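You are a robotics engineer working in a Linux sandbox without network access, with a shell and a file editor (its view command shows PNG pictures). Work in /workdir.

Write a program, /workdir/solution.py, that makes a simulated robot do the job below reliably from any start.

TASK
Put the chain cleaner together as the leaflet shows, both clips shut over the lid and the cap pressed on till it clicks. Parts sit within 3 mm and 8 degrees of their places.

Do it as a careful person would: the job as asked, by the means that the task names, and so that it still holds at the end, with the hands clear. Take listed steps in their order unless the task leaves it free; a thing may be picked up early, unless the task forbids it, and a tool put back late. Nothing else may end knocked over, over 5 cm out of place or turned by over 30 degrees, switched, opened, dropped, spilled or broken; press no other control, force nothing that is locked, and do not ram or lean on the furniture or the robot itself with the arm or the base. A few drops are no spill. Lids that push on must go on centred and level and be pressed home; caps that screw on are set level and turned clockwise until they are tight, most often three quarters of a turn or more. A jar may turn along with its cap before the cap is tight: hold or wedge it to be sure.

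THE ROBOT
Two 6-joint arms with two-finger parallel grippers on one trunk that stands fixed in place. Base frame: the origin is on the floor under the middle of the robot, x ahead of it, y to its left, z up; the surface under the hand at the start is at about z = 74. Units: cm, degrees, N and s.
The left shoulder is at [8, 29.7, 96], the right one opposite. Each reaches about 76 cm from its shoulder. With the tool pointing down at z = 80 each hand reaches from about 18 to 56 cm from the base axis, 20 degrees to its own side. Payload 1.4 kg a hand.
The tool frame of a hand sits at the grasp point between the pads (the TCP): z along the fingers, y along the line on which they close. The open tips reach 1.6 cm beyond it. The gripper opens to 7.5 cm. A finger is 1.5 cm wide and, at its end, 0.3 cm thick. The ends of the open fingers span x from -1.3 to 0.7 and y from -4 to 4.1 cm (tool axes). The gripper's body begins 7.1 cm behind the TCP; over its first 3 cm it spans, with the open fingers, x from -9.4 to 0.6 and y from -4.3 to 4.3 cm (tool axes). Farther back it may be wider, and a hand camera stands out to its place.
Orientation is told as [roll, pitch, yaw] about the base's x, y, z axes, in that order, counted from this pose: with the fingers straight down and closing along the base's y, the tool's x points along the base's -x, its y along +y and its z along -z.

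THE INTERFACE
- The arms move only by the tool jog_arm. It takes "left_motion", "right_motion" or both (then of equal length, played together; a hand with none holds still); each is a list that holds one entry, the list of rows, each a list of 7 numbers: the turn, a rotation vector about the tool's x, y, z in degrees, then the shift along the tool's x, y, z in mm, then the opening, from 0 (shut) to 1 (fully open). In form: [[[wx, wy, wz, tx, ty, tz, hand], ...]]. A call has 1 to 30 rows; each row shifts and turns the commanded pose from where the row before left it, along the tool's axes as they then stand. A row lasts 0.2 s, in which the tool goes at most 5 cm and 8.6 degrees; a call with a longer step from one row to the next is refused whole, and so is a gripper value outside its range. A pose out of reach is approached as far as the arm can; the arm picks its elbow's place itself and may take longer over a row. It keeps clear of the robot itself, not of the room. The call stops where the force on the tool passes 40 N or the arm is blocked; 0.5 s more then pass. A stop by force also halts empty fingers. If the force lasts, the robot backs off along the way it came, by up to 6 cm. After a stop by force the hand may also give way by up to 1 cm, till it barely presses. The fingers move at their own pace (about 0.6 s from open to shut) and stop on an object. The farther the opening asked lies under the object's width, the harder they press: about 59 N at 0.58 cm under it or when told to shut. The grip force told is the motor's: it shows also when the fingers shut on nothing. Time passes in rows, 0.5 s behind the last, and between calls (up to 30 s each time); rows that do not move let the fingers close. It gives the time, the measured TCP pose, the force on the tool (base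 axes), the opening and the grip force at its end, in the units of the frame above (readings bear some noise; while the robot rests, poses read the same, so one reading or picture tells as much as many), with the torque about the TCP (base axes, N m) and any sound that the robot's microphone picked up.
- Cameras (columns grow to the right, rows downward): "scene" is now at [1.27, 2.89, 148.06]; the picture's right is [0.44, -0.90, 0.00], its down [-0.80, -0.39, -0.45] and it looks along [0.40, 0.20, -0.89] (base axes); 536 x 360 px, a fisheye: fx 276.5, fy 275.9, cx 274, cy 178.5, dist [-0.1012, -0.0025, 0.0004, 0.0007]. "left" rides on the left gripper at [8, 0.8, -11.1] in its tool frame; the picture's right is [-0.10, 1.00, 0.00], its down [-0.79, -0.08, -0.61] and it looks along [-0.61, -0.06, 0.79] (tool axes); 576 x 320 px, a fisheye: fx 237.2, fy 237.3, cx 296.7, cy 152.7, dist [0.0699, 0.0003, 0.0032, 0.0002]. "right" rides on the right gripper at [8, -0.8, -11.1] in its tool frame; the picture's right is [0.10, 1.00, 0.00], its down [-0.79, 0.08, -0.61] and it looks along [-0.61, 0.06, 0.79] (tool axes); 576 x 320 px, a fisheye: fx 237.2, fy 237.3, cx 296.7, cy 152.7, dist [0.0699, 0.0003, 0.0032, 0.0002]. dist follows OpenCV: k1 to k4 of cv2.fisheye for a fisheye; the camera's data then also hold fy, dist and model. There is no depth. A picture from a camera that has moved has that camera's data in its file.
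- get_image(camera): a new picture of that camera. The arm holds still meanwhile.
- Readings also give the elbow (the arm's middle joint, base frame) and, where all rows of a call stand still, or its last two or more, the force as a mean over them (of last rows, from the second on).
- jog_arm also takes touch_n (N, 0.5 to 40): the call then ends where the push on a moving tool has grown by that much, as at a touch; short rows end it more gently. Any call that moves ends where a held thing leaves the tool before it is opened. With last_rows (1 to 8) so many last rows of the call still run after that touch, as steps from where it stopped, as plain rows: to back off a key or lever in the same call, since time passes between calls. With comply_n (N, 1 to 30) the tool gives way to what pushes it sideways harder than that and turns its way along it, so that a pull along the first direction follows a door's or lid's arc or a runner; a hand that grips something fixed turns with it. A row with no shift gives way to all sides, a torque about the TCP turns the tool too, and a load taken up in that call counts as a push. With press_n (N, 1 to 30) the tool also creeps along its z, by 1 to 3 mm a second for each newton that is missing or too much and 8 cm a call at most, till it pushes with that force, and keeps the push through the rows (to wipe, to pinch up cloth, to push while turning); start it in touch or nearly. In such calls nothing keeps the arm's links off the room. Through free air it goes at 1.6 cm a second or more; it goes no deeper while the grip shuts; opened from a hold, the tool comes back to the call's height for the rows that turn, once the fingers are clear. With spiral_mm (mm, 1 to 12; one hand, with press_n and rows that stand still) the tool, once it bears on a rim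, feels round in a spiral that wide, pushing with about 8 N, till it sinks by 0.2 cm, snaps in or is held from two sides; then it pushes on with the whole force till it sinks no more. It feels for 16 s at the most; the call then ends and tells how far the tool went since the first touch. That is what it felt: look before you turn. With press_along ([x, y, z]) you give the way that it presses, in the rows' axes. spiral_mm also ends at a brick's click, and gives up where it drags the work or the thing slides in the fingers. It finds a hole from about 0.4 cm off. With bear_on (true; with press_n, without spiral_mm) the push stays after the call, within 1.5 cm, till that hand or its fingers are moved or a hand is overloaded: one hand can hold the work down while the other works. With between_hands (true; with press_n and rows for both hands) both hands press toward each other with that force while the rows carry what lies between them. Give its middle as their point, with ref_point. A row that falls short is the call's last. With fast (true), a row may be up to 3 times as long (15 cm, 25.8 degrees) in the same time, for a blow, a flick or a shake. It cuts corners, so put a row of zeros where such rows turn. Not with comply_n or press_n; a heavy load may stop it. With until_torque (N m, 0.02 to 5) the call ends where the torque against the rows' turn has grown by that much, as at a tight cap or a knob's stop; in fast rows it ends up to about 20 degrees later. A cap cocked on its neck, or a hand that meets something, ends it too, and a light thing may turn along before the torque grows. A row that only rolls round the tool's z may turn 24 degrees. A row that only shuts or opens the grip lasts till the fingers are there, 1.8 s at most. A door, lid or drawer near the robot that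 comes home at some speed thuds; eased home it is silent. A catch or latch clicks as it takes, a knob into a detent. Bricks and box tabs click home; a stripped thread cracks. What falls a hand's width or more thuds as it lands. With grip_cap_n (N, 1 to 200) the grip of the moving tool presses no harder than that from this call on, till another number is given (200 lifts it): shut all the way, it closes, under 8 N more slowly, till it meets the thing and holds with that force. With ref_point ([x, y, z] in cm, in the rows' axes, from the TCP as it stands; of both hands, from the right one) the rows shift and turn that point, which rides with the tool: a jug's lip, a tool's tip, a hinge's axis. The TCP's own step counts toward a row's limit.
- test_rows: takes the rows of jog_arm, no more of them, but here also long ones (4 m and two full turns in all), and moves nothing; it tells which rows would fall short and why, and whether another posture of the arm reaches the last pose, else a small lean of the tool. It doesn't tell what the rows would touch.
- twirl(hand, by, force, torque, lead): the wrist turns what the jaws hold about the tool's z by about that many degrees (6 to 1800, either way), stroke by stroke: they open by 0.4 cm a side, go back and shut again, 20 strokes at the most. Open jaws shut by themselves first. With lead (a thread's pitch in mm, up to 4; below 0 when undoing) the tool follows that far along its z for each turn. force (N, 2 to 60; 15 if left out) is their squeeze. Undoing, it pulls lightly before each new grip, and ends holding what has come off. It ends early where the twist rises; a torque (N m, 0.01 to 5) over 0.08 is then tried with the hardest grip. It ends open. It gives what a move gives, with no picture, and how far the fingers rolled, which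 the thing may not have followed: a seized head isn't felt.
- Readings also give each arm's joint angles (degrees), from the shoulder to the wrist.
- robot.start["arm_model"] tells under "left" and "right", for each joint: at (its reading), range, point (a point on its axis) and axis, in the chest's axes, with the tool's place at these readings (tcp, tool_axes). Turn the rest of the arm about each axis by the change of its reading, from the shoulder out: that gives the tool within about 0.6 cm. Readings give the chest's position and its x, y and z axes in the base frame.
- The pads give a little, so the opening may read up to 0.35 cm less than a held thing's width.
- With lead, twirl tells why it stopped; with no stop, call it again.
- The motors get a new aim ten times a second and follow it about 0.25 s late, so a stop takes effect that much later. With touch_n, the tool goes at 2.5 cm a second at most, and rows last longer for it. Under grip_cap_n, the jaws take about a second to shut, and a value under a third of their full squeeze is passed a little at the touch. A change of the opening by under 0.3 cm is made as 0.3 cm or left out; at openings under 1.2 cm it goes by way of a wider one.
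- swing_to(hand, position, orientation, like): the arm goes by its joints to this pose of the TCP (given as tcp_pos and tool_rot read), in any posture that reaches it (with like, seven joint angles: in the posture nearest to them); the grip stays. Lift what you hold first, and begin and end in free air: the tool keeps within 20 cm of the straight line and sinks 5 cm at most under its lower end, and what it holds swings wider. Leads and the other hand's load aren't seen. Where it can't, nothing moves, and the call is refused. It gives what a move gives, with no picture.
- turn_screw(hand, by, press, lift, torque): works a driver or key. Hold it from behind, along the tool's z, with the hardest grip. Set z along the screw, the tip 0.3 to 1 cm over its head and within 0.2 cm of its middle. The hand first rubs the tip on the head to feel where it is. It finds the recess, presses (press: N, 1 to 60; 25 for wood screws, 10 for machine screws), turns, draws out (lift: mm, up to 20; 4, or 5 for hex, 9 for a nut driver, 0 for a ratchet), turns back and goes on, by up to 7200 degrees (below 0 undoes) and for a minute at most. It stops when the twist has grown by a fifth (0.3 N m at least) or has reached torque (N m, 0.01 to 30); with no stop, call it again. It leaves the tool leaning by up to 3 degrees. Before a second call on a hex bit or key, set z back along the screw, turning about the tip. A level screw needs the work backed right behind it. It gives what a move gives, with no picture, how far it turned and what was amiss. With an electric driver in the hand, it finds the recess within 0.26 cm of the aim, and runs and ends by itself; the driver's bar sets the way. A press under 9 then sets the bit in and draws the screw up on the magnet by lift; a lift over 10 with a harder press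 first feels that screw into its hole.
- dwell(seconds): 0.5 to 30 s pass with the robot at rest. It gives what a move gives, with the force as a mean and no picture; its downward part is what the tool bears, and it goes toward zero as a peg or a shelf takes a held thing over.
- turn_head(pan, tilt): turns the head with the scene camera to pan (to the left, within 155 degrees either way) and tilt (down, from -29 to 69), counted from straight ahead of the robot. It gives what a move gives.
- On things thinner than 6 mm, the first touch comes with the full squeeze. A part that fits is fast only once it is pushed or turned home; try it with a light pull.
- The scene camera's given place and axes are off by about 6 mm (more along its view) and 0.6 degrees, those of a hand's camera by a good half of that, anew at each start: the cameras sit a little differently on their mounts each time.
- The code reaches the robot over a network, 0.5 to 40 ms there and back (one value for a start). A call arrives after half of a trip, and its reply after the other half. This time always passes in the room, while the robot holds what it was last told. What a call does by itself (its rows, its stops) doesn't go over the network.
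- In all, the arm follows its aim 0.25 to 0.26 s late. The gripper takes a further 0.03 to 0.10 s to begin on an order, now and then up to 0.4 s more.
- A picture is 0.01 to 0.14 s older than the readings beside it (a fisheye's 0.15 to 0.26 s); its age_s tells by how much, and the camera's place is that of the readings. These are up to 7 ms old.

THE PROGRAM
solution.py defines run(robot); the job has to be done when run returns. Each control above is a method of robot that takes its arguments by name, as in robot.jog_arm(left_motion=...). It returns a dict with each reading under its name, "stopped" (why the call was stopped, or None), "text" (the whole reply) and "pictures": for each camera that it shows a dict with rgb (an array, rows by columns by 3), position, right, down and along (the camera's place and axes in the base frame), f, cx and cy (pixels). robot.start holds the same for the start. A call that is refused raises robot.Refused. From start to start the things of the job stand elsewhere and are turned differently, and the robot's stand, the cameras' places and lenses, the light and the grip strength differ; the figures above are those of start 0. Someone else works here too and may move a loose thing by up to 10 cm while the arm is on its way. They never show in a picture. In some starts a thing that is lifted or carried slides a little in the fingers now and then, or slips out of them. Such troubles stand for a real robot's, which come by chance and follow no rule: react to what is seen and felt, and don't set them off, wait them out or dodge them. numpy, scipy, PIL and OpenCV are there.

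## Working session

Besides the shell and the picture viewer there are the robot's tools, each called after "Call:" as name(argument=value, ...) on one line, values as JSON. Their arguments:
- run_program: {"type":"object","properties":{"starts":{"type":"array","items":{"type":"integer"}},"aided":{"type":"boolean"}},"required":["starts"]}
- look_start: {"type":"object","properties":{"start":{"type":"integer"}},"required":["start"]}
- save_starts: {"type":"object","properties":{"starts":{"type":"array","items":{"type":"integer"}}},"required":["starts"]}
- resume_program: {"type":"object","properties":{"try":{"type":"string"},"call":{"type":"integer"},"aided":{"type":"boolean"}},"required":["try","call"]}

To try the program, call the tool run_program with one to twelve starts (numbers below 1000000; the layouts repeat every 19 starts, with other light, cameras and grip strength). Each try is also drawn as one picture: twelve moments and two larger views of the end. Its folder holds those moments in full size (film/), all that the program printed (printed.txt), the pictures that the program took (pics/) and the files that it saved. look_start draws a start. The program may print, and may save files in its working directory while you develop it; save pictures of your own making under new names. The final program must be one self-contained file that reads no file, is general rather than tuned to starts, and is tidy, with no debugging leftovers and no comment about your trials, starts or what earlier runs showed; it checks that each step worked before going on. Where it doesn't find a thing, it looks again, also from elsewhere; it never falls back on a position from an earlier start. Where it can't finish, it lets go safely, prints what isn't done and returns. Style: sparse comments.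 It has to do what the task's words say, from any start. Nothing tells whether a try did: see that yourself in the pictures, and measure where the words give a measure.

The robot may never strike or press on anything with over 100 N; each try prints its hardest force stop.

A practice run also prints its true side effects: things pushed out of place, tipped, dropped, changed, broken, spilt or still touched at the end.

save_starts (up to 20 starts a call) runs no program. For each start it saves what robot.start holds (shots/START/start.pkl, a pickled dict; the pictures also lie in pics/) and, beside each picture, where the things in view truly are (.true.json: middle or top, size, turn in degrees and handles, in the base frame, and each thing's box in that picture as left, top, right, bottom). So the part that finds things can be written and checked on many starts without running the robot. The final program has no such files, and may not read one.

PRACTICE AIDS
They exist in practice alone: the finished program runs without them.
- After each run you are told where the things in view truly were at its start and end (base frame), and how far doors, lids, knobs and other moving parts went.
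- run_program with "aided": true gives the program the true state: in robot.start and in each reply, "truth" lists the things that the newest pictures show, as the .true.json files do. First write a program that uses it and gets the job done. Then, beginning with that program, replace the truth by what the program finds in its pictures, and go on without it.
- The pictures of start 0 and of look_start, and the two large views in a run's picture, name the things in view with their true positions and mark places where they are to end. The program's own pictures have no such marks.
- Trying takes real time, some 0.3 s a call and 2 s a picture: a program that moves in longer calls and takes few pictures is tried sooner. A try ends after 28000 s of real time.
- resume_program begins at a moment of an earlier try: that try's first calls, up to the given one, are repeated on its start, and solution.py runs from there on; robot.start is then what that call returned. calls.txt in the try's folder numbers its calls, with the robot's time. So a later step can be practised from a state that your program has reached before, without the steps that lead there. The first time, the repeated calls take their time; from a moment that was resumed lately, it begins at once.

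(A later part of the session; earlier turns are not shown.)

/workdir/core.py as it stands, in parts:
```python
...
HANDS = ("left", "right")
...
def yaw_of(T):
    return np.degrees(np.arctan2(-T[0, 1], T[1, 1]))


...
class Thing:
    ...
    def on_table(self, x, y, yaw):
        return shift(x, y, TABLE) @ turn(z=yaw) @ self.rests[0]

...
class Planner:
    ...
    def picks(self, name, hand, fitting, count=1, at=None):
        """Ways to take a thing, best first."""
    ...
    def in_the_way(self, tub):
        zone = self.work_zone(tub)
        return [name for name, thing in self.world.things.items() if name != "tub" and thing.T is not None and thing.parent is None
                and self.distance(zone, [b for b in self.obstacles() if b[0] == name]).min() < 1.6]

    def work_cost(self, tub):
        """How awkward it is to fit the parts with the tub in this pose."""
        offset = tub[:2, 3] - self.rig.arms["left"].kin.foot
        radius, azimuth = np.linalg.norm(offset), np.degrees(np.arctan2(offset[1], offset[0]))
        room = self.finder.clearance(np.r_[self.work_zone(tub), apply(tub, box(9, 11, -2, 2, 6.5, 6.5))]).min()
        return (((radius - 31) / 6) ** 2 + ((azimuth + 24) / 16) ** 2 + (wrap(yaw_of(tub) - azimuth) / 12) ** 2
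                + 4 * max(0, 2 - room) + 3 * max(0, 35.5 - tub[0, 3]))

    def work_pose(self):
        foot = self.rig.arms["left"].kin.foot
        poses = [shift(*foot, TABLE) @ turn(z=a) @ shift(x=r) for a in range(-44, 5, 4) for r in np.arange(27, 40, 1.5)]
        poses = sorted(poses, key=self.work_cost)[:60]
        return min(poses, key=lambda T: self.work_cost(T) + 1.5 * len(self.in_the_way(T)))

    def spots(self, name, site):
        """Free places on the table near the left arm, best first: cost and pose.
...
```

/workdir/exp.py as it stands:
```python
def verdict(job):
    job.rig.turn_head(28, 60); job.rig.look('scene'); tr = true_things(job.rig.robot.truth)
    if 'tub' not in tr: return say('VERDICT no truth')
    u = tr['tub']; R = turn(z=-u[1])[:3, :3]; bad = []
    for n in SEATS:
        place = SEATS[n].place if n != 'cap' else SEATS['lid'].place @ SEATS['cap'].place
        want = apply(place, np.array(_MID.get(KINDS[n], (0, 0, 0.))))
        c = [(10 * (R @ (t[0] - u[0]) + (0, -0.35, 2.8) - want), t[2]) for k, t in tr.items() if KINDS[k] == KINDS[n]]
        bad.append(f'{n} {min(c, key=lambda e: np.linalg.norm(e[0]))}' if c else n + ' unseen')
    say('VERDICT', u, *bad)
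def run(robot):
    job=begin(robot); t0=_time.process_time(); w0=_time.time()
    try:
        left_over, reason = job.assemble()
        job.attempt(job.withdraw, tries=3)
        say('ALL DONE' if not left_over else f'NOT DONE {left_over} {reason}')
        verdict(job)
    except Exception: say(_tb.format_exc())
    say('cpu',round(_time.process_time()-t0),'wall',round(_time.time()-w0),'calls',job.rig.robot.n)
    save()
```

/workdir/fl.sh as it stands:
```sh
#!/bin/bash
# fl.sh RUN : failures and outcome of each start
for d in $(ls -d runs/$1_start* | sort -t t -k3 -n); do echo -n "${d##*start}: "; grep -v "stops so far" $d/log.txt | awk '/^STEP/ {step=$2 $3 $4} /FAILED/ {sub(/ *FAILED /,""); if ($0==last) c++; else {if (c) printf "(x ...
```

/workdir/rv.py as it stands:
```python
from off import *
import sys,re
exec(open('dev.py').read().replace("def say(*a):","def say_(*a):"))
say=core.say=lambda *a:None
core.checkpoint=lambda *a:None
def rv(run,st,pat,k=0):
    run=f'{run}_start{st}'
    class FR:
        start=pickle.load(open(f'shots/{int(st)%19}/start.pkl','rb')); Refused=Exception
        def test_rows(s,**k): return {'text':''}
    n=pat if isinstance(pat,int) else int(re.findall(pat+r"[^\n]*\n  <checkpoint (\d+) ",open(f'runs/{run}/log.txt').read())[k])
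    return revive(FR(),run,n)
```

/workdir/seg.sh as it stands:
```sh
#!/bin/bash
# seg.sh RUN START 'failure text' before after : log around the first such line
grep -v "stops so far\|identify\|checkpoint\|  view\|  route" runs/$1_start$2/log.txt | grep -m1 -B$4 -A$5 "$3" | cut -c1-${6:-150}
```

Call:
run_program(starts=[42,45,48,51,52,53,54,55,56,57,58,59], aided=true)

```text
start 42: the program ran to its end; ended at 1226 s after 665 calls; force stops 0; side effects: none; picture: runs/040_start42/film.png
truly, at the start (base frame, cm): blue cleaner tub middle [55.2, 32.0, 76.4], turned -112.0 degrees; round magnet middle [43.4, 17.2, 75.1], turned -96.0 degrees; yellow sponge middle [38.6, 14.2, 76.7], turned 91.0 degrees; brush wheel middle [71.9, 46.9, 75.6], turned 99.0 degrees; paddle wheel middle [51.4, 11.8, 75.6], turned -33.0 degrees; brush wheel middle [37.2, 39.5, 75.6], turned 131.0 degrees; clear cleaner lid middle [60.8, 10.0, 75.8], turned 80.0 degrees; black handle middle [41.0, 32.0, 75.1], turned 94.0 degrees; orange filler cap middle [62.7, -5.1, 74.6], turned 130.0 degrees; twenty-one tooth sprocket middle [28.9, -9.6, 77.7], turned -107.0 degrees; sixteen tooth sprocket middle [40.1, -9.4, 77.7], turned -119.0 degrees; nineteen tooth sprocket middle [28.5, -21.0, 77.7], turned -104.0 degrees; fifteen tooth sprocket middle [39.1, -19.4, 77.7], turned -83.0 degrees; sprocket board middle [38.7, -20.0, 76.0], turned -90.0 degrees; thirteen tooth sprocket middle [49.5, -10.2, 77.7], turned -112.0 degrees; twelve tooth sprocket middle [48.7, -19.8, 77.7], turned -121.0 degrees
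truly, at the end (base frame, cm): blue cleaner tub middle [38.7, 22.0, 76.4], turned -13.0 degrees; round magnet middle [43.6, 18.6, 75.5], turned 175.0 degrees; yellow sponge middle [45.0, 21.7, 77.1], turned 167.0 degrees; brush wheel middle [41.7, 22.5, 78.1], turned -13.0 degrees; paddle wheel middle [37.9, 23.3, 78.1], turned -13.0 degrees; brush wheel middle [34.1, 24.2, 78.1], turned 167.0 degrees; clear cleaner lid middle [39.0, 23.1, 80.0], turned 167.0 degrees; black handle middle [33.3, 17.5, 75.3], turned -13.0 degrees; orange filler cap middle [39.0, 23.1, 81.8], turned -118.0 degrees; blue spacer middle [27.3, -40.7, 77.1], turned -90.0 degrees; blue spacer middle [33.7, -40.7, 77.1], turned -90.0 degrees; seventeen tooth sprocket middle [28.3, -31.2, 77.7], turned -68.0 degrees; spacer board middle [33.7, -47.0, 75.7], turned -90.0 degrees; blue spacer middle [40.1, -40.7, 77.1], turned -90.0 degrees; fourteen tooth sprocket middle [38.5, -29.6, 77.7], turned -74.0 degrees; nineteen tooth sprocket middle [28.5, -21.0, 77.7], turned -104.0 degrees
truly, parts that move: front orange clip turns from 0 (shut) to 80 (open) degrees: 80 at the start, -0 to 81 on the way, 0 at the end; back orange clip turns from 0 (shut) to 80 (open) degrees: 80 at the start, -0 to 80.8 on the way, 0 at the end

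start 45: the program ran to its end; ended at 544 s after 344 calls; force stops 0; side effects: none; picture: runs/040_start45/film.png
truly, at the start (base frame, cm): blue cleaner tub middle [45.2, 4.7, 76.4], turned 102.0 degrees; round magnet middle [39.9, 15.4, 75.1], turned -165.0 degrees; yellow sponge middle [41.0, -8.0, 76.7], turned 75.0 degrees; brush wheel middle [26.4, 12.1, 75.6], turned -150.0 degrees; paddle wheel middle [37.5, 42.9, 75.6], turned 81.0 degrees; brush wheel middle [34.9, 20.1, 75.6], turned -96.0 degrees; clear cleaner lid middle [59.2, 10.5, 75.8], turned -21.0 degrees; black handle middle [43.4, 26.1, 75.1], turned 96.0 degrees; orange filler cap middle [67.7, 3.4, 74.6], turned -136.0 degrees; back orange clip middle [40.0, 4.5, 77.6], turned to 80.0 degrees (shut 0.0, open 80.0); front orange clip middle [47.8, 6.1, 77.6], turned to 80.0 degrees (shut 0.0, open 80.0); twenty-one tooth sprocket middle [55.5, -21.7, 77.7], turned -62.0 degrees; scrap tray middle [25.7, 41.0, 75.1], turned -45.0 degrees; sixteen tooth sprocket middle [63.3, -13.6, 77.7], turned -74.0 degrees; new seal middle [17.1, 44.7, 74.5], turned -45.0 degrees; worn seal middle [22.8, 50.3, 74.5], turned -45.0 degrees
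truly, at the end (base frame, cm): blue cleaner tub middle [40.1, 8.6, 76.4], turned -30.0 degrees; yellow sponge middle [41.0, -8.0, 76.7], turned 75.0 degrees; brush wheel middle [26.4, 12.1, 75.6], turned -150.0 degrees; paddle wheel middle [37.5, 42.9, 75.6], turned 81.0 degrees; brush wheel middle [32.6, 24.2, 75.6], turned 0.0 degrees; clear cleaner lid middle [59.2, 10.5, 75.8], turned -21.0 degrees; black handle middle [43.4, 26.1, 75.1], turned 96.0 degrees; orange filler cap middle [67.7, 3.4, 74.6], turned -136.0 degrees; scrap tray middle [25.7, 41.0, 75.1], turned -45.0 degrees; worn seal middle [22.8, 50.3, 74.5], turned -45.0 degrees; leaflet middle [29.7, 72.9, 87.3], turned -45.0 degrees
truly, parts that move: back orange clip turns from 0 (shut) to 80 (open) degrees: 80 at the start, 80 to 80.3 on the way, 80.3 at the end; front orange clip turns from 0 (shut) to 80 (open) degrees: 80 at the start, 80 to 80.3 on the way, 80.3 at the end

start 48: the program ran to its end; ended at 1222 s after 690 calls; force stops 0; side effects: none; picture: runs/040_start48/film.png
truly, at the start (base frame, cm): blue cleaner tub middle [52.5, 25.9, 76.4], turned 153.0 degrees; round magnet middle [49.9, 13.2, 75.1], turned 53.0 degrees; yellow sponge middle [41.6, -4.2, 76.7], turned 53.0 degrees; brush wheel middle [44.6, 10.3, 75.6], turned 7.0 degrees; paddle wheel middle [27.8, 7.8, 75.6], turned -83.0 degrees; brush wheel middle [60.3, 4.8, 75.6], turned -97.0 degrees; clear cleaner lid middle [70.2, 8.2, 75.8], turned -41.0 degrees; black handle middle [37.9, 30.2, 75.1], turned 153.0 degrees; orange filler cap middle [46.9, -13.3, 74.6], turned -49.0 degrees; back orange clip middle [49.4, 21.8, 77.6], turned to 80.0 degrees (shut 0.0, open 80.0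); front orange clip middle [53.0, 28.9, 77.6], turned to 80.0 degrees (shut 0.0, open 80.0); scrap tray middle [25.7, 41.0, 75.1], turned -45.0 degrees; twenty-one tooth sprocket middle [55.5, -21.7, 77.7], turned -62.0 degrees; new seal middle [17.1, 44.7, 74.5], turned -45.0 degrees; sixteen tooth sprocket middle [63.3, -13.6, 77.7], turned -74.0 degrees; worn seal middle [22.8, 50.3, 74.5], turned -45.0 degrees
truly, at the end (base frame, cm): blue cleaner tub middle [34.5, 18.4, 76.4], turned -22.0 degrees; round magnet middle [38.8, 14.3, 75.5], turned -117.0 degrees; yellow sponge middle [40.6, 17.1, 77.1], turned -22.0 degrees; brush wheel middle [37.5, 18.4, 78.1], turned -22.0 degrees; paddle wheel middle [33.9, 19.8, 78.1], turned -22.0 degrees; brush wheel middle [30.3, 21.3, 78.1], turned 158.0 degrees; clear cleaner lid middle [34.9, 19.4, 80.0], turned 158.0 degrees; black handle middle [28.5, 14.8, 75.3], turned -22.0 degrees; orange filler cap middle [34.9, 19.4, 81.8], turned -31.0 degrees; worn seal middle [22.8, 50.3, 74.5], turned -45.0 degrees; scrap tray middle [25.7, 41.0, 75.1], turned -45.0 degrees; leaflet middle [29.7, 72.9, 87.3], turned -45.0 degrees; back orange clip middle [36.7, 21.6, 78.7], turned to 0.1 degrees (shut 0.0, open 80.0); front orange clip middle [34.7, 16.6, 78.7], turned to 0.0 degrees (shut 0.0, open 80.0)
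truly, parts that move: back orange clip turns from 0 (shut) to 80 (open) degrees: 80 at the start, -0 to 86.6 on the way, 0.1 at the end; front orange clip turns from 0 (shut) to 80 (open) degrees: 80 at the start, -0 to 86.1 on the way, 0 at the end

start 51: the program ran to its end; ended at 1111 s after 589 calls; force stops 0; side effects: none; picture: runs/040_start51/film.png
truly, at the start (base frame, cm): blue cleaner tub middle [44.1, 18.9, 76.4], turned 97.0 degrees; round magnet middle [62.0, 5.6, 75.1], turned -118.0 degrees; yellow sponge middle [46.1, -9.6, 76.7], turned 161.0 degrees; brush wheel middle [62.5, 38.3, 75.6], turned 162.0 degrees; paddle wheel middle [62.2, 21.3, 75.6], turned 86.0 degrees; brush wheel middle [45.8, -0.6, 75.6], turned -149.0 degrees; clear cleaner lid middle [55.1, -2.8, 75.8], turned 97.0 degrees; black handle middle [52.7, 28.0, 75.1], turned -4.0 degrees; orange filler cap middle [39.7, -1.0, 74.6], turned -141.0 degrees; seventeen tooth sprocket middle [28.3, -41.2, 77.7], turned -68.0 degrees; blue spacer middle [27.3, -50.7, 77.1], turned -90.0 degrees; fourteen tooth sprocket middle [38.5, -39.6, 77.7], turned -74.0 degrees; blue spacer middle [33.7, -50.7, 77.1], turned -90.0 degrees; nineteen tooth sprocket middle [28.5, -31.0, 77.7], turned -104.0 degrees; blue spacer middle [40.1, -50.7, 77.1], turned -90.0 degrees; fifteen tooth sprocket middle [39.1, -29.4, 77.7], turned -83.0 degrees
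truly, at the end (base frame, cm): blue cleaner tub middle [36.0, 17.8, 76.4], turned -22.0 degrees; round magnet middle [40.2, 13.7, 75.5], turned 148.0 degrees; yellow sponge middle [41.9, 16.5, 77.1], turned 158.0 degrees; brush wheel middle [39.0, 17.7, 78.1], turned 158.0 degrees; paddle wheel middle [35.4, 19.2, 78.1], turned -22.0 degrees; brush wheel middle [31.7, 20.6, 78.1], turned 158.0 degrees; clear cleaner lid middle [36.4, 18.8, 80.1], turned 158.0 degrees; black handle middle [29.9, 14.1, 75.3], turned -22.0 degrees; orange filler cap middle [36.4, 18.8, 81.8], turned -131.0 degrees; seventeen tooth sprocket middle [28.3, -41.2, 77.7], turned -68.0 degrees; blue spacer middle [27.3, -50.7, 77.1], turned -90.0 degrees; blue spacer middle [33.7, -50.7, 77.1], turned -90.0 degrees; nineteen tooth sprocket middle [28.5, -31.0, 77.7], turned -104.0 degrees; fourteen tooth sprocket middle [38.5, -39.6, 77.7], turned -74.0 degrees; blue spacer middle [40.1, -50.7, 77.1], turned -90.0 degrees; spacer board middle [33.7, -57.0, 75.7], turned -90.0 degrees
truly, parts that move: back orange clip turns from 0 (shut) to 80 (open) degrees: 80 at the start, -0 to 80.6 on the way, 0 at the end; front orange clip turns from 0 (shut) to 80 (open) degrees: 80 at the start, -0 to 80.7 on the way, 0 at the end

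start 52: the program ran to its end; ended at 1039 s after 609 calls; force stops 0; side effects: none; picture: runs/040_start52/film.png
truly, at the start (base frame, cm): blue cleaner tub middle [44.8, 26.8, 76.4], turned -179.0 degrees; round magnet middle [48.1, 13.3, 75.1], turned 70.0 degrees; yellow sponge middle [30.2, 20.7, 76.7], turned 32.0 degrees; brush wheel middle [35.1, 37.1, 75.6], turned 31.0 degrees; paddle wheel middle [52.4, 38.8, 75.6], turned 22.0 degrees; brush wheel middle [32.9, 49.8, 75.6], turned -43.0 degrees; clear cleaner lid middle [59.0, 8.3, 75.8], turned 72.0 degrees; black handle middle [55.1, 47.5, 75.1], turned -35.0 degrees; orange filler cap middle [45.0, 38.5, 74.6], turned -167.0 degrees; twenty-one tooth sprocket middle [23.9, -4.6, 77.7], turned -107.0 degrees; sixteen tooth sprocket middle [35.1, -4.4, 77.7], turned -119.0 degrees; front orange clip middle [43.8, 29.6, 77.6], turned to 80.0 degrees (shut 0.0, open 80.0); back orange clip middle [44.0, 21.7, 77.6], turned to 80.0 degrees (shut 0.0, open 80.0); fifteen tooth sprocket middle [34.1, -14.4, 77.7], turned -83.0 degrees; nineteen tooth sprocket middle [23.5, -16.0, 77.7], turned -104.0 degrees; thirteen tooth sprocket middle [44.5, -5.2, 77.7], turned -112.0 degrees
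truly, at the end (base frame, cm): blue cleaner tub middle [41.0, 24.7, 76.4], turned -8.0 degrees; round magnet middle [46.2, 21.7, 75.5], turned -59.0 degrees; yellow sponge middle [47.1, 24.9, 77.1], turned -9.0 degrees; brush wheel middle [44.0, 25.3, 78.1], turned -8.0 degrees; paddle wheel middle [40.1, 25.9, 78.1], turned -8.0 degrees; brush wheel middle [36.3, 26.5, 78.1], turned -8.0 degrees; clear cleaner lid middle [41.2, 25.8, 80.0], turned 172.0 degrees; black handle middle [36.0, 19.8, 75.3], turned -9.0 degrees; orange filler cap middle [41.2, 25.8, 81.8], turned 173.0 degrees; blue spacer middle [22.3, -35.7, 77.1], turned -90.0 degrees; blue spacer middle [28.7, -35.7, 77.1], turned -90.0 degrees; spacer board middle [28.7, -42.0, 75.7], turned -90.0 degrees; blue spacer middle [35.1, -35.7, 77.1], turned -90.0 degrees; seventeen tooth sprocket middle [23.3, -26.2, 77.7], turned -68.0 degrees; fourteen tooth sprocket middle [33.5, -24.6, 77.7], turned -74.0 degrees; back orange clip middle [42.4, 28.3, 78.7], turned to 0.1 degrees (shut 0.0, open 80.0)
truly, parts that move: front orange clip turns from 0 (shut) to 80 (open) degrees: 80 at the start, -0 to 81.3 on the way, 0 at the end; back orange clip turns from 0 (shut) to 80 (open) degrees: 80 at the start, -0 to 81 on the way, 0.1 at the end

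start 53: the program ran to its end; ended at 1117 s after 620 calls; force stops 0; side effects: none; picture: runs/040_start53/film.png
truly, at the start (base frame, cm): blue cleaner tub middle [51.5, 7.7, 76.4], turned -18.0 degrees; round magnet middle [47.2, -9.9, 75.1], turned 123.0 degrees; yellow sponge middle [69.1, 13.1, 76.7], turned -115.0 degrees; brush wheel middle [69.6, 21.9, 75.6], turned 151.0 degrees; paddle wheel middle [49.6, -3.4, 75.6], turned -68.0 degrees; clear cleaner lid middle [67.9, -9.3, 75.8], turned -78.0 degrees; black handle middle [43.2, 32.3, 75.1], turned 11.0 degrees; orange filler cap middle [65.2, 7.6, 74.6], turned 138.0 degrees; twenty-one tooth sprocket middle [33.9, -24.6, 77.7], turned -107.0 degrees; front orange clip middle [51.4, 4.7, 77.6], turned to 80.0 degrees (shut 0.0, open 80.0); sixteen tooth sprocket middle [45.1, -24.4, 77.7], turned -119.0 degrees; back orange clip middle [53.9, 12.2, 77.6], turned to 80.0 degrees (shut 0.0, open 80.0); nineteen tooth sprocket middle [33.5, -36.0, 77.7], turned -104.0 degrees; fifteen tooth sprocket middle [44.1, -34.4, 77.7], turned -83.0 degrees; thirteen tooth sprocket middle [54.5, -25.2, 77.7], turned -112.0 degrees; sprocket board middle [43.7, -35.0, 76.0], turned -90.0 degrees
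truly, at the end (base frame, cm): blue cleaner tub middle [35.2, 17.6, 76.4], turned -22.0 degrees; round magnet middle [39.5, 13.6, 75.5], turned 56.0 degrees; yellow sponge middle [41.4, 16.3, 77.1], turned -22.0 degrees; brush wheel middle [38.2, 17.6, 78.1], turned 158.0 degrees; paddle wheel middle [34.7, 19.0, 78.1], turned -22.0 degrees; brush wheel middle [31.0, 20.5, 78.1], turned -22.0 degrees; clear cleaner lid middle [35.7, 18.7, 80.0], turned -22.0 degrees; black handle middle [29.3, 14.0, 75.3], turned -22.0 degrees; orange filler cap middle [35.7, 18.7, 81.8], turned 134.0 degrees; seventeen tooth sprocket middle [33.3, -46.2, 77.7], turned -68.0 degrees; nineteen tooth sprocket middle [33.5, -36.0, 77.7], turned -104.0 degrees; blue spacer middle [32.3, -55.7, 77.1], turned -90.0 degrees; blue spacer middle [38.7, -55.7, 77.1], turned -90.0 degrees; fourteen tooth sprocket middle [43.5, -44.6, 77.7], turned -74.0 degrees; twenty-one tooth sprocket middle [33.9, -24.6, 77.7], turned -107.0 degrees; fifteen tooth sprocket middle [44.1, -34.4, 77.7], turned -83.0 degrees
truly, parts that move: front orange clip turns from 0 (shut) to 80 (open) degrees: 80 at the start, 0.4 to 80.8 on the way, 0.4 at the end; back orange clip turns from 0 (shut) to 80 (open) degrees: 80 at the start, -0 to 80.7 on the way, 0 at the end

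start 54: the program ran to its end; ended at 1378 s after 789 calls; force stops 0; side effects: none; picture: runs/040_start54/film.png
truly, at the start (base frame, cm): blue cleaner tub middle [42.1, 6.2, 76.4], turned -102.0 degrees; round magnet middle [32.7, 23.8, 75.1], turned -80.0 degrees; yellow sponge middle [57.6, -8.2, 76.7], turned 118.0 degrees; brush wheel middle [45.6, 24.0, 75.6], turned -51.0 degrees; paddle wheel middle [57.8, 25.4, 75.6], turned -37.0 degrees; brush wheel middle [55.8, 4.0, 75.6], turned -48.0 degrees; clear cleaner lid middle [71.1, 8.8, 75.8], turned 129.0 degrees; black handle middle [36.9, 32.6, 75.1], turned 1.0 degrees; orange filler cap middle [50.4, 17.1, 74.6], turned 80.0 degrees; front orange clip middle [39.1, 5.9, 77.6], turned to 80.0 degrees (shut 0.0, open 80.0); back orange clip middle [46.9, 4.3, 77.6], turned to 80.0 degrees (shut 0.0, open 80.0); scrap tray middle [25.7, 41.0, 75.1], turned -45.0 degrees; twenty-one tooth sprocket middle [55.5, -21.7, 77.7], turned -62.0 degrees; new seal middle [17.1, 44.7, 74.5], turned -45.0 degrees; worn seal middle [22.8, 50.3, 74.5], turned -45.0 degrees; sixteen tooth sprocket middle [63.3, -13.6, 77.7], turned -74.0 degrees
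truly, at the end (base frame, cm): blue cleaner tub middle [36.9, 10.3, 76.4], turned -35.0 degrees; round magnet middle [40.1, 5.3, 75.5], turned 169.0 degrees; yellow sponge middle [42.5, 7.8, 77.1], turned 145.0 degrees; brush wheel middle [33.5, 14.1, 78.1], turned -35.0 degrees; paddle wheel middle [36.7, 11.8, 78.1], turned 145.0 degrees; brush wheel middle [39.8, 9.6, 78.1], turned -35.0 degrees; clear cleaner lid middle [37.6, 11.2, 80.0], turned 145.0 degrees; black handle middle [30.3, 8.1, 75.3], turned -35.0 degrees; orange filler cap middle [37.6, 11.2, 81.8], turned 66.0 degrees; scrap tray middle [25.7, 41.0, 75.1], turned -45.0 degrees; worn seal middle [22.8, 50.3, 74.5], turned -45.0 degrees; leaflet middle [29.7, 72.9, 87.3], turned -45.0 degrees; back orange clip middle [39.8, 12.9, 78.7], turned to 0.0 degrees (shut 0.0, open 80.0)
truly, parts that move: front orange clip turns from 0 (shut) to 80 (open) degrees: 80 at the start, -0 to 81.8 on the way, 0 at the end; back orange clip turns from 0 (shut) to 80 (open) degrees: 80 at the start, -0 to 81.6 on the way, 0 at the end

start 55: the program ran to its end; ended at 974 s after 538 calls; force stops 0; side effects: none; picture: runs/040_start55/film.png
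truly, at the start (base frame, cm): blue cleaner tub middle [41.2, 14.0, 76.4], turned 7.0 degrees; round magnet middle [49.7, 2.4, 75.1], turned 75.0 degrees; yellow sponge middle [56.7, -11.2, 76.7], turned 18.0 degrees; brush wheel middle [40.9, 25.7, 75.6], turned 146.0 degrees; paddle wheel middle [52.0, 22.2, 75.6], turned -4.0 degrees; brush wheel middle [48.5, 36.3, 75.6], turned -94.0 degrees; clear cleaner lid middle [33.2, 1.4, 75.8], turned 12.0 degrees; black handle middle [27.3, 34.5, 75.1], turned 19.0 degrees; orange filler cap middle [57.8, 16.2, 74.6], turned -121.0 degrees; back orange clip middle [41.5, 19.2, 77.6], turned to 80.0 degrees (shut 0.0, open 80.0); twenty-one tooth sprocket middle [23.9, -14.6, 77.7], turned -107.0 degrees; sixteen tooth sprocket middle [35.1, -14.4, 77.7], turned -119.0 degrees; front orange clip middle [42.4, 11.3, 77.6], turned to 80.0 degrees (shut 0.0, open 80.0); thirteen tooth sprocket middle [44.5, -15.2, 77.7], turned -112.0 degrees; fifteen tooth sprocket middle [34.1, -24.4, 77.7], turned -83.0 degrees; nineteen tooth sprocket middle [23.5, -26.0, 77.7], turned -104.0 degrees
truly, at the end (base frame, cm): blue cleaner tub middle [37.1, 15.3, 76.4], turned -25.0 degrees; round magnet middle [41.2, 11.1, 75.5], turned -103.0 degrees; yellow sponge middle [43.0, 13.8, 77.1], turned 155.0 degrees; brush wheel middle [33.0, 18.3, 78.1], turned 155.0 degrees; paddle wheel middle [36.5, 16.7, 78.1], turned -25.0 degrees; brush wheel middle [40.1, 15.1, 78.1], turned 155.0 degrees; clear cleaner lid middle [37.5, 16.3, 80.0], turned -25.0 degrees; black handle middle [30.9, 12.0, 75.3], turned -25.0 degrees; orange filler cap middle [37.5, 16.3, 81.8], turned -98.0 degrees; blue spacer middle [22.3, -45.7, 77.1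], turned -90.0 degrees; seventeen tooth sprocket middle [23.3, -36.2, 77.7], turned -68.0 degrees; blue spacer middle [28.7, -45.7, 77.1], turned -90.0 degrees; blue spacer middle [35.1, -45.7, 77.1], turned -90.0 degrees; fourteen tooth sprocket middle [33.5, -34.6, 77.7], turned -74.0 degrees; spacer board middle [28.7, -52.0, 75.7], turned -90.0 degrees; nineteen tooth sprocket middle [23.5, -26.0, 77.7], turned -104.0 degrees
truly, parts that move: back orange clip turns from 0 (shut) to 80 (open) degrees: 80 at the start, -0 to 81 on the way, 0 at the end; front orange clip turns from 0 (shut) to 80 (open) degrees: 80 at the start, -0 to 81.1 on the way, 0 at the end

start 56: the program ran to its end; ended at 1148 s after 626 calls; force stops 0; side effects: none; picture: runs/040_start56/film.png
truly, at the start (base frame, cm): blue cleaner tub middle [43.2, 18.4, 76.4], turned -160.0 degrees; round magnet middle [48.6, 4.7, 75.1], turned -113.0 degrees; yellow sponge middle [65.0, 24.3, 76.7], turned 115.0 degrees; brush wheel middle [61.1, 42.9, 75.6], turned 20.0 degrees; paddle wheel middle [59.2, 26.8, 75.6], turned 13.0 degrees; brush wheel middle [36.4, 43.0, 75.6], turned -60.0 degrees; clear cleaner lid middle [60.3, 1.8, 75.8], turned -72.0 degrees; black handle middle [51.0, 31.9, 75.1], turned -64.0 degrees; orange filler cap middle [55.2, 19.7, 74.6], turned -163.0 degrees; twenty-one tooth sprocket middle [28.9, -9.6, 77.7], turned -107.0 degrees; sixteen tooth sprocket middle [40.1, -9.4, 77.7], turned -119.0 degrees; front orange clip middle [41.4, 20.9, 77.6], turned to 80.0 degrees (shut 0.0, open 80.0); nineteen tooth sprocket middle [28.5, -21.0, 77.7], turned -104.0 degrees; back orange clip middle [44.1, 13.4, 77.6], turned to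 80.0 degrees (shut 0.0, open 80.0); fifteen tooth sprocket middle [39.1, -19.4, 77.7], turned -83.0 degrees; thirteen tooth sprocket middle [49.5, -10.2, 77.7], turned -112.0 degrees
truly, at the end (base frame, cm): blue cleaner tub middle [35.3, 17.2, 76.4], turned -21.0 degrees; round magnet middle [39.7, 13.3, 75.5], turned 77.0 degrees; yellow sponge middle [41.5, 16.1, 77.1], turned 159.0 degrees; brush wheel middle [31.0, 20.1, 78.1], turned -21.0 degrees; paddle wheel middle [34.6, 18.7, 78.1], turned -21.0 degrees; brush wheel middle [38.3, 17.3, 78.1], turned -21.0 degrees; clear cleaner lid middle [35.7, 18.3, 80.0], turned -21.0 degrees; black handle middle [29.4, 13.5, 75.3], turned -21.0 degrees; orange filler cap middle [35.7, 18.3, 81.8], turned 101.0 degrees; blue spacer middle [27.3, -40.7, 77.1], turned -90.0 degrees; blue spacer middle [33.7, -40.7, 77.1], turned -90.0 degrees; seventeen tooth sprocket middle [28.3, -31.2, 77.7], turned -68.0 degrees; spacer board middle [33.7, -47.0, 75.7], turned -90.0 degrees; blue spacer middle [40.1, -40.7, 77.1], turned -90.0 degrees; fourteen tooth sprocket middle [38.5, -29.6, 77.7], turned -74.0 degrees; nineteen tooth sprocket middle [28.5, -21.0, 77.7], turned -104.0 degrees
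truly, parts that move: front orange clip turns from 0 (shut) to 80 (open) degrees: 80 at the start, -0 to 81.4 on the way, 0 at the end; back orange clip turns from 0 (shut) to 80 (open) degrees: 80 at the start, -0 to 81.5 on the way, 0 at the end

start 57: the program ran to its end; ended at 1042 s after 566 calls; force stops 0; side effects: none; picture: runs/040_start57/film.png
truly, at the start (base frame, cm): blue cleaner tub middle [35.6, 14.5, 76.4], turned 1.0 degrees; round magnet middle [36.9, -6.6, 75.1], turned 162.0 degrees; yellow sponge middle [43.8, 22.3, 76.7], turned 58.0 degrees; brush wheel middle [55.5, 6.9, 75.6], turned 132.0 degrees; paddle wheel middle [41.3, 5.8, 75.6], turned -117.0 degrees; brush wheel middle [50.1, 13.8, 75.6], turned -174.0 degrees; clear cleaner lid middle [47.4, -9.5, 75.8], turned -118.0 degrees; black handle middle [34.4, 28.0, 75.1], turned 6.0 degrees; orange filler cap middle [35.3, 8.2, 74.6], turned -102.0 degrees; back orange clip middle [36.4, 19.6, 77.6], turned to 80.0 degrees (shut 0.0, open 80.0); front orange clip middle [36.5, 11.6, 77.6], turned to 80.0 degrees (shut 0.0, open 80.0); twenty-one tooth sprocket middle [23.9, -24.6, 77.7], turned -107.0 degrees; sixteen tooth sprocket middle [35.1, -24.4, 77.7], turned -119.0 degrees; scrap tray middle [47.2, 40.8, 75.1], turned -90.0 degrees; thirteen tooth sprocket middle [44.5, -25.2, 77.7], turned -112.0 degrees; new seal middle [43.7, 49.5, 74.5], turned -90.0 degrees
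truly, at the end (base frame, cm): blue cleaner tub middle [35.7, 18.5, 76.4], turned -22.0 degrees; round magnet middle [40.0, 14.5, 75.5], turned 20.0 degrees; yellow sponge middle [41.9, 17.3, 77.1], turned -22.0 degrees; brush wheel middle [31.5, 21.4, 78.1], turned 158.0 degrees; paddle wheel middle [35.1, 19.9, 78.1], turned -22.0 degrees; brush wheel middle [38.7, 18.5, 78.1], turned 158.0 degrees; clear cleaner lid middle [36.1, 19.6, 80.0], turned 158.0 degrees; black handle middle [29.7, 14.9, 75.3], turned -22.0 degrees; orange filler cap middle [36.1, 19.6, 81.8], turned -92.0 degrees; seventeen tooth sprocket middle [23.3, -46.2, 77.7], turned -68.0 degrees; nineteen tooth sprocket middle [23.5, -36.0, 77.7], turned -104.0 degrees; blue spacer middle [22.3, -55.7, 77.1], turned -90.0 degrees; fourteen tooth sprocket middle [33.5, -44.6, 77.7], turned -74.0 degrees; blue spacer middle [28.7, -55.7, 77.1], turned -90.0 degrees; fifteen tooth sprocket middle [34.1, -34.4, 77.7], turned -83.0 degrees; blue spacer middle [35.1, -55.7, 77.1], turned -90.0 degrees
truly, parts that move: back orange clip turns from 0 (shut) to 80 (open) degrees: 80 at the start, -0 to 80.8 on the way, 0 at the end; front orange clip turns from 0 (shut) to 80 (open) degrees: 80 at the start, -0 to 80.9 on the way, 0 at the end

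start 58: the program ran to its end; ended at 1697 s after 784 calls; force stops 0; side effects: none; picture: runs/040_start58/film.png
truly, at the start (base frame, cm): blue cleaner tub middle [41.3, 4.5, 76.4], turned -72.0 degrees; round magnet middle [47.4, 11.3, 75.1], turned -45.0 degrees; yellow sponge middle [76.6, 20.2, 76.7], turned 49.0 degrees; brush wheel middle [38.8, 41.4, 75.6], turned 32.0 degrees; paddle wheel middle [47.9, 18.5, 75.6], turned 114.0 degrees; brush wheel middle [40.5, 27.7, 75.6], turned -17.0 degrees; clear cleaner lid middle [60.0, 9.4, 75.8], turned -47.0 degrees; black handle middle [22.6, 27.0, 75.1], turned 180.0 degrees; orange filler cap middle [46.8, -8.4, 74.6], turned -160.0 degrees; front orange clip middle [38.8, 2.8, 77.6], turned to 80.0 degrees (shut 0.0, open 80.0); scrap tray middle [25.7, 41.0, 75.1], turned -45.0 degrees; back orange clip middle [46.4, 5.3, 77.6], turned to 80.0 degrees (shut 0.0, open 80.0); twenty-one tooth sprocket middle [55.5, -21.7, 77.7], turned -62.0 degrees; new seal middle [17.1, 44.7, 74.5], turned -45.0 degrees; worn seal middle [22.8, 50.4, 74.5], turned -45.0 degrees; leaflet middle [61.1, 41.4, 87.3], turned -42.0 degrees
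truly, at the end (base frame, cm): blue cleaner tub middle [34.5, 18.4, 76.4], turned -20.0 degrees; round magnet middle [39.0, 14.5, 75.5], turned -66.0 degrees; yellow sponge middle [40.6, 17.4, 77.1], turned 159.0 degrees; brush wheel middle [38.8, 41.4, 75.6], turned 32.0 degrees; paddle wheel middle [47.9, 18.5, 75.6], turned 114.0 degrees; brush wheel middle [42.0, 21.3, 75.7], turned -110.0 degrees; clear cleaner lid middle [60.0, 9.4, 75.8], turned -47.0 degrees; black handle middle [22.6, 27.0, 75.1], turned 180.0 degrees; orange filler cap middle [46.8, -8.4, 74.6], turned -160.0 degrees; scrap tray middle [25.7, 41.0, 75.1], turned -45.0 degrees; worn seal middle [22.8, 50.4, 74.5], turned -45.0 degrees; leaflet middle [29.7, 72.9, 87.3], turned -45.0 degrees; back orange clip middle [37.1, 22.9, 77.6], turned to 80.6 degrees (shut 0.0, open 80.0); front orange clip middle [34.3, 15.5, 77.6], turned to 80.4 degrees (shut 0.0, open 80.0)
truly, parts that move: front orange clip turns from 0 (shut) to 80 (open) degrees: 80 at the start, 80 to 80.4 on the way, 80.4 at the end; back orange clip turns from 0 (shut) to 80 (open) degrees: 80 at the start, 80 to 80.6 on the way, 80.6 at the end

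start 59: the program ran to its end; ended at 1257 s after 736 calls; force stops 0; side effects: none; picture: runs/040_start59/film.png
truly, at the start (base frame, cm): blue cleaner tub middle [47.9, 12.6, 76.4], turned -102.0 degrees; round magnet middle [46.9, -7.2, 75.1], turned -11.0 degrees; yellow sponge middle [51.0, -11.8, 76.7], turned 169.0 degrees; brush wheel middle [46.9, 25.2, 75.6], turned -42.0 degrees; paddle wheel middle [64.5, 31.4, 75.6], turned 179.0 degrees; brush wheel middle [58.2, 14.2, 75.6], turned 90.0 degrees; clear cleaner lid middle [57.3, -7.0, 75.8], turned -89.0 degrees; black handle middle [60.3, 5.3, 75.1], turned 98.0 degrees; orange filler cap middle [63.6, 0.4, 74.6], turned -71.0 degrees; twenty-one tooth sprocket middle [28.9, -19.6, 77.7], turned -107.0 degrees; sixteen tooth sprocket middle [40.1, -19.4, 77.7], turned -119.0 degrees; front orange clip middle [44.9, 12.4, 77.6], turned to 80.0 degrees (shut 0.0, open 80.0); fifteen tooth sprocket middle [39.1, -29.4, 77.7], turned -83.0 degrees; nineteen tooth sprocket middle [28.5, -31.0, 77.7], turned -104.0 degrees; back orange clip middle [52.7, 10.7, 77.6], turned to 80.0 degrees (shut 0.0, open 80.0); thirteen tooth sprocket middle [49.5, -20.2, 77.7], turned -112.0 degrees
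truly, at the end (base frame, cm): blue cleaner tub middle [34.3, 18.5, 76.4], turned -20.0 degrees; round magnet middle [38.7, 14.6, 75.5], turned 46.0 degrees; yellow sponge middle [40.4, 17.5, 77.1], turned 160.0 degrees; brush wheel middle [30.0, 21.3, 78.1], turned -20.0 degrees; paddle wheel middle [33.6, 20.0, 78.1], turned 160.0 degrees; brush wheel middle [37.2, 18.6, 78.1], turned -20.0 degrees; clear cleaner lid middle [34.7, 19.6, 80.0], turned -20.0 degrees; black handle middle [28.3, 14.8, 75.3], turned -20.0 degrees; orange filler cap middle [34.7, 19.6, 81.8], turned 31.0 degrees; seventeen tooth sprocket middle [28.3, -41.2, 77.7], turned -68.0 degrees; blue spacer middle [27.3, -50.7, 77.1], turned -90.0 degrees; nineteen tooth sprocket middle [28.5, -31.0, 77.7], turned -104.0 degrees; blue spacer middle [33.7, -50.7, 77.1], turned -90.0 degrees; fourteen tooth sprocket middle [38.5, -39.6, 77.7], turned -74.0 degrees; blue spacer middle [40.1, -50.7, 77.1], turned -90.0 degrees; spacer board middle [33.7, -57.0, 75.7], turned -90.0 degrees
truly, parts that move: front orange clip turns from 0 (shut) to 80 (open) degrees: 80 at the start, -0 to 80.9 on the way, 0 at the end; back orange clip turns from 0 (shut) to 80 (open) degrees: 80 at the start, -0 to 80.9 on the way, 0 at the end
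```

```bash
cd /workdir && ./fl.sh 040 | cut -c1-420; ./seg.sh 040 45 'FAILED' 30 14 150
```

```text
42:  | ALL DONE | cpu 236 wall 1699 calls 665
45: ; lid is out of reach(x9) | NOT DONE ['magnet', 'sponge', 'brush 1', 'paddle', 'brush 2' | cpu 131 wall 735 calls 256
48: ; left arm stopped: stopped in row 5 (left hand): held thing left tool; commanded pose is now measured one | ALL DONE | cpu 225 wall 1641 calls 690
51: ; lid is not in fingers | ALL DONE | cpu 230 wall 1593 calls 581
52:  | ALL DONE | cpu 196 wall 1507 calls 601
53:  | ALL DONE | cpu 208 wall 1548 calls 620
54: ; sponge jams; paddle has moved; lid does not go on | ALL DONE | cpu 251 wall 1990 calls 789
55:  | ALL DONE | cpu 197 wall 1489 calls 538
56: ; tub has moved | ALL DONE | cpu 210 wall 1665 calls 618
57:  | ALL DONE | cpu 204 wall 1545 calls 566
58: ; left arm stopped: stopped in row 5 (left hand): held thing left tool; commanded pose is now measured one; something lies under sponge; brush 1 is not where it was; brush 1 was not found(x8) | NOT DONE ['brush 1', 'paddle', 'brush 2', 'handle', 'lid', ' | cpu 539 wall 2036 calls 784
59:  | ALL DONE | cpu 245 wall 1725 calls 696
      [47] l brush 2 0.79 tub 0.74 brush 1 0.77 handle 0.68 err [11.8 -7.5  0.5] 0.3
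      [49] l brush 2 0.80 tub 0.75 brush 1 0.74 handle 0.71 err [11.6 -6.9  0.5] 0.0
      [51] l brush 2 0.66 tub 0.70 brush 1 0.62 handle 0.74 err [11.5 -7.2  0.5] 0.0
    took brush 2 width 1.94 17.8
      [55] l brush 2 0.70 err [10.5 -7.7  0.7] -0.9
      [57] l brush 2 0.69 err [10.7 -8.   0.2] -0.9
      [59] l brush 2 0.63 err [ 8.4 -8.5  0.6] -0.2
    set down -0.03 0.4
      [64] l brush 2 0.58 tub 0.92 err [ 8.6 -8.8  0.5] -0.1
  move tub right 0.3 [41.5  8.5] -30
      [73] r tub 0.94 err [  7.5 -10.   -0.1] -1.0
      [75] r tub 0.96 err [ 7.5 -9.7 -0.1] -1.0
      [78] r tub 0.96 err [ 7.5 -9.8 -0.1] -0.9
    took tub width 4.39 18.6
      [84] r tub 0.96 err [ 8.4 -9.7  0.2] -0.1
      [86] r tub 0.98 err [  9.5 -11.    0.6] -0.3
      [89] r tub 0.87 err [  9.  -11.2   0.1] -0.9
    set down 0.08 0.1
      [94] r tub 0.86 err [  9.1 -12.1  -0. ] -0.1
  move brush 2 left 0.1 [34.  23.5] 0
      [101] l brush 2 0.65 tub 0.84 err [ 7.1 -9.7  0.5] -0.6
      [103] l brush 2 0.52 tub 0.87 err [ 6.9 -9.8  0.5] -0.6
      [105] l brush 2 0.35 tub 0.86 err [ 6.9 -9.8  0.5] -0.5
    took brush 2 width 1.94 17.5
      [108] l brush 2 0.48 err [ 7.3 -9.8  0.3] -0.4
      [110] l brush 2 0.68 err [ 7.7 -8.3  0.1] -0.2
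      [113] l brush 2 0.74 err [12.  -7.  -0.8] -0.0
    set down -0.1 0.6
      [118] l brush 2 0.82 tub 0.46 handle 0.94 err [10.5 -7.6  0.5] 0.4
    LOST lid
  FAILED the lid is out of reach
STEP fit ('magnet',) 1
      [123] l tub 0.97 sponge 0.96 cap 0.36 err [  8.7 -10.1  -0. ] -0.2
    LOST lid
  FAILED the lid is out of reach
STEP fit ('magnet',) 2
      [136] l tub 0.92 cap 0.75 err [  8.7 -10.   -0. ] -0.1
      [154] l handle 0.94 cap 0.93 err [11.1 -8.6  0.5] -0.7
    LOST lid
  FAILED the lid is out of reach
STEP fit ('magnet',) 3
      [166] l cap 0.90 err [  9.7 -11.9   0.5] 0.0
    LOST lid
  FAILED the lid is out of reach
STEP fit ('magnet',) 4
```

```bash
cd /workdir && ./seg.sh 040 58 'FAILED the left arm' 14 24 150; grep VERDICT runs/040_start5[12]/log.txt | cut -c1-700
```

```text
      [123] r tub 0.85 err [ 3.7 -0.7 -0. ] 0.2
    DOWN 1 0.22 1.81 [-0.6, -1.5, 1.3]
      [125] l magnet 0.77 tub 0.50 rel.err [ 0.2 -0.3 -0.4] -0.2 true [0.6 0.4 2.5] y-46 t1
      [126] r tub 0.85 err [ 3.7 -0.9 -0.1] 0.1
    DOWN 2 0.21 1.81 [1.1, -3.3, 2.5]
      [129] l magnet 0.69 tub 0.80 rel.err [-0.8 -0.1 -0.6] -0.2 true [0.6 0.4 0.5] y-45 t0
      [130] r magnet 0.59 tub 0.83 rel.err [-0.6 -0.4 -1.7] -0.2 true [0.6 0.4 0.5] y-45 t0
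    SEATED magnet [ 0.1 -0.1 -1.1] 0.7 1.0
STEP fit ('sponge',) 0
  move sponge left 9.6 [36.5  1. ] -150
      [142] l sponge 0.92 err [7.9 1.8 0. ] -1.3
      [144] l sponge 0.94 err [7.7 2.1 0. ] -0.9
      [149] l sponge 0.81 err [6.4 2.  0. ] 1.1
   [156] jog_arm stopped in row 5 (left hand): the held thing left the tool; the commanded pose is now the measured one stopped in row 5 (left hand): 
  FAILED the left arm stopped: stopped in row 5 (left hand): the held thing left the tool; the commanded pose is now the measured one
STEP fit ('sponge',) 1
  move sponge left 9.7 [39.   3.5] -150
      MOVED sponge 0.33 0.55
      [162] l sponge 0.52 err [5.7 9.9 0. ] -44.0
      [164] l sponge 0.36 err [0.7 7.8 0. ] -44.4
      [169] l sponge 0.29 err [-2.7  8.6  0. ] -47.2
    took sponge width 1.32 8.1
      MOVED sponge 0.68 0.9
      [175] l sponge 0.85 err [ 2.5 -0.2  0.5] -0.4
      [177] l sponge 0.84 err [ 3.4  0.4 -0.3] -0.4
      MOVED sponge 0.65 0.9
      [180] l sponge 0.78 err [ 6.1 -5.3  4.2] -0.8
    set down 1.41 1.3
  FAILED something lies under the sponge
      [192] l sponge 0.74 err [ 6.2 -5.3  4.9] -0.0
    set down 0.58 3.0
      [197] l sponge 0.72 cap 0.83 err [ 8.8 -6.8  0. ] -0.4
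STEP fit ('sponge',) 2
      [200] l sponge 0.96 cap 0.96 err [ 4.5 -3.9  0.1] -0.2
      [202] l sponge 0.91 cap 0.96 err [ 4.6 -3.6  0.1] -0.1
      [204] l sponge 0.91 cap 0.96 err [ 4.6 -3.2  0.1] -0.0
    took sponge width 2.35 8.9
      [209] l sponge 0.83 err [ 4.8 -3.7 -0.3] -0.3
      [211] l sponge 0.89 err [ 4.9 -2.4 -0.3] -0.3
runs/040_start51/log.txt:VERDICT (array([36. , 17.8, 76.4]), -22.0, 0) magnet (array([-0.7,  6.9,  4.5]), 0) sponge (array([-1.5,  6.5,  4.5]), 0) brush 1 (array([-0.4,  6.4,  4. ]), 0) paddle (array([0.2, 7.2, 4. ]), 0) brush 2 (array([0.2, 6.8, 4. ]), 30) handle (array([-0.3,  6.5,  3.5]), 2) lid (array([-0. ,  7.3,  4. ]), 0) cap (array([-0. ,  7.3,  2.5]), 0)
runs/040_start52/log.txt:VERDICT (array([41. , 24.7, 76.4]), -8.0, 0) magnet (array([0.7, 6.7, 4.5]), 0) sponge (array([-1. ,  7. ,  4.5]), 0) brush 1 (array([1. , 7.8, 4. ]), 0) paddle (array([0.4, 7.1, 4. ]), 0) brush 2 (array([0.9, 6.6, 4. ]), 0) handle (array([-0.3,  8.2,  3.5]), 2) lid (array([0.4, 7.7, 3. ]), 0) cap (array([0.4, 7.7, 2.5]), 0)
```

```bash
cd /workdir && sed -i 's/(0, -0.35, 2.8)/_MID["tub"]/' exp.py; export OMP_NUM_THREADS=1 OPENBLAS_NUM_THREADS=1; grep -n "identify lid\|  move \|checkpoint" runs/040_start45/log.txt | head -20 | cut -c1-120;  cat > t56.py <<'E'
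from rv import *
job=rv('040',45,r"STEP fit \('magnet"); w=job.world; pl=job.planner; rig=job.rig
for n,t in job.things.items():
    if t.T is not None: print(n,t.T[:2,3].round(1),round(yaw_of(t.T)))
s=pl.work_pose(); print('site',s[:2,3],yaw_of(s),pl.work_cost(s),pl.in_the_way(s))
T=job.things['tub'].on_table(41.5,8.5,-30); print(pl.work_cost(T),pl.in_the_way(T))
for h in HANDS: print(h,[round(p.cost,1) for p in pl.picks('lid',h,False,8)])
print(len(pl.spots('lid',T)))
E
python3 t56.py; ./seg.sh 040 58 'FAILED the brush 1 is not' 22 10 150
```

```text
4:  <checkpoint 0 >
11:      identify lid [59.7  9.8] 158 0.82 1.83 
36:  <checkpoint 45 >
37:  move brush 2 left 0.2 [31.5 -1.5] -60
47:  move tub right 0.3 [41.5  8.5] -30
57:  move brush 2 left 0.1 [34.  23.5] 0
69:  <checkpoint 118 failed>
71:  <checkpoint 121 >
73:      identify lid [59.6  9.8] 160 0.81 1.81 
76:  <checkpoint 123 failed>
79:  <checkpoint 128 >
83:      identify lid [59.9  9.5] 160 0.9 1.83 
86:  <checkpoint 154 failed>
89:  <checkpoint 158 >
91:      identify lid [59.7  9.6] 160 0.87 1.74 
94:  <checkpoint 166 failed>
97:  <checkpoint 171 >
99:      identify lid [59.5  9.7] 160 0.86 1.83 
102:  <checkpoint 179 failed>
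105:  <checkpoint 184 >
tub [45.2  3.5] 101
magnet [ 22.4 -18.1] 2
sponge [42.1 -9. ] 73
brush 1 [27.5 11.3] 30
paddle [38.9 42.7] 81
brush 2 [36.1 19.3] 84
handle [44.6 25.2] 96
lid [60.3  9.5] 159
cap [68.9  2.3] 1
site [40.248 14.737] -24.000000000000004 1.173611111111111 ['brush 2']
3.277385978796218 ['brush 2', 'lid']
left [np.float64(0.4), np.float64(0.8), np.float64(1.2), np.float64(2.0), np.float64(2.0), np.float64(2.0), np.float64(2.1), np.float64(2.1)]
right [np.float64(3.4), np.float64(4.7)]
0
      [222] r sponge 0.86 tub 0.79 rel.err [-0.1  0.2 -0.5] -0.2 true [-3.8 -1.8 49.5] y0 t1
      [224] l sponge 0.96 tub 0.69 rel.err [-0.4 -0.3 -0.7] -1.0 true [-3.2 -0.6 36.5] y1 t1
      [225] r sponge 0.79 tub 0.79 rel.err [-0.5 -0.3 -0.7] -1.1 true [-3.2 -0.6 36.5] y1 t1
      [227] l sponge 0.97 tub 0.64 rel.err [-0.4  0.5 -0.2] -0.0 true [ 0.9 -0.1 35.5] y-1 t1
      [228] r sponge 0.75 tub 0.78 rel.err [-0.5  0.5 -0.2] -0.1 true [ 0.9 -0.1 35.5] y-1 t1
    HOP sponge 0 0 [0. 0. 0.] [-1.5  0.7 -1.1] -7.2
      [230] l sponge 0.96 tub 0.69 rel.err [ 0.6 -0.  -0.3] -0.1 true [-1.3  0.1 25.5] y-1 t1
      [231] r sponge 0.66 tub 0.79 rel.err [ 0.6 -0.  -0.3] -0.1 true [-1.3  0.1 25.5] y-1 t1
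    IN? -7.4
    DOWN 0 2.51 1.98 [0.0, 0.0, -1.3]
      [233] l sponge 0.94 tub 0.67 rel.err [ 0.3  0.3 -1.1] 0.0 true [-1.  -0.8 15.5] y0 t1
      [234] r sponge 0.70 tub 0.80 rel.err [ 0.3  0.3 -1.1] 0.0 true [-1.  -0.8 15.5] y0 t1
    DOWN 1 1.43 0.9 [1.1, -0.3, -0.3]
      [236] l sponge 0.94 tub 0.67 rel.err [ 0.7  0.2 -0.6] -0.1 true [-1.3  0.1  4.5] y0 t1
      [237] r sponge 0.19 tub 0.81 rel.err [ 0.7  0.2 -0.7] -0.0 true [-1.3  0.1  4.5] y0 t1
    DOWN 2 0.38 -0.15 [-1.0, -0.6, -1.0]
      [240] l sponge 0.79 tub 0.59 rel.err [-0.4 -0.4  0.1] -0.1 true [-0.4  0.5  0.5] y-1 t0
      [241] r sponge 0.91 tub 0.79 rel.err [-0.1 -0.4 -0.8] -0.5 true [-0.4  0.5  0.5] y-1 t0
    SEATED sponge [-0.1  0.2 -0.4] 0.7 0.5
STEP fit ('brush 1',) 0
      [246] l brush 1 0.00 tub 0.68 err [-11.   61.3  -0.5] -87.5
    LOST brush 1
  FAILED the brush 1 is not where it was
STEP fit ('brush 1',) 1
      [251] l tub 0.51 paddle 0.77 brush 2 0.89 lid 0.75 cap 0.43 err [ 4.1 -2.1 -0.2] -0.3
      [283] r lid 0.82 err [ 6.2 -3.7  0.5] -0.3
      [285] r lid 0.91 cap 0.94 err [ 6.4 -3.4  0.5] -0.3
      [287] r cap 0.96 err [ 4.6 -4.6  0.5] 0.0
      [295] l lid 0.84 cap 0.88 err [ 6.3 -3.2  0.5] -0.3
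      [305] r lid 0.85 err [ 6.3 -2.9  0.5] -0.4
      [307] l lid 0.96 err [ 6.3 -3.   0.5] -0.4
      [309] r paddle 0.56 lid 0.96 cap 0.90 err [ 4.4 -2.3  0.5] -0.7
      [313] l brush 2 0.88 handle 0.91 err [ 5.  -0.9  0.5] 0.0
```

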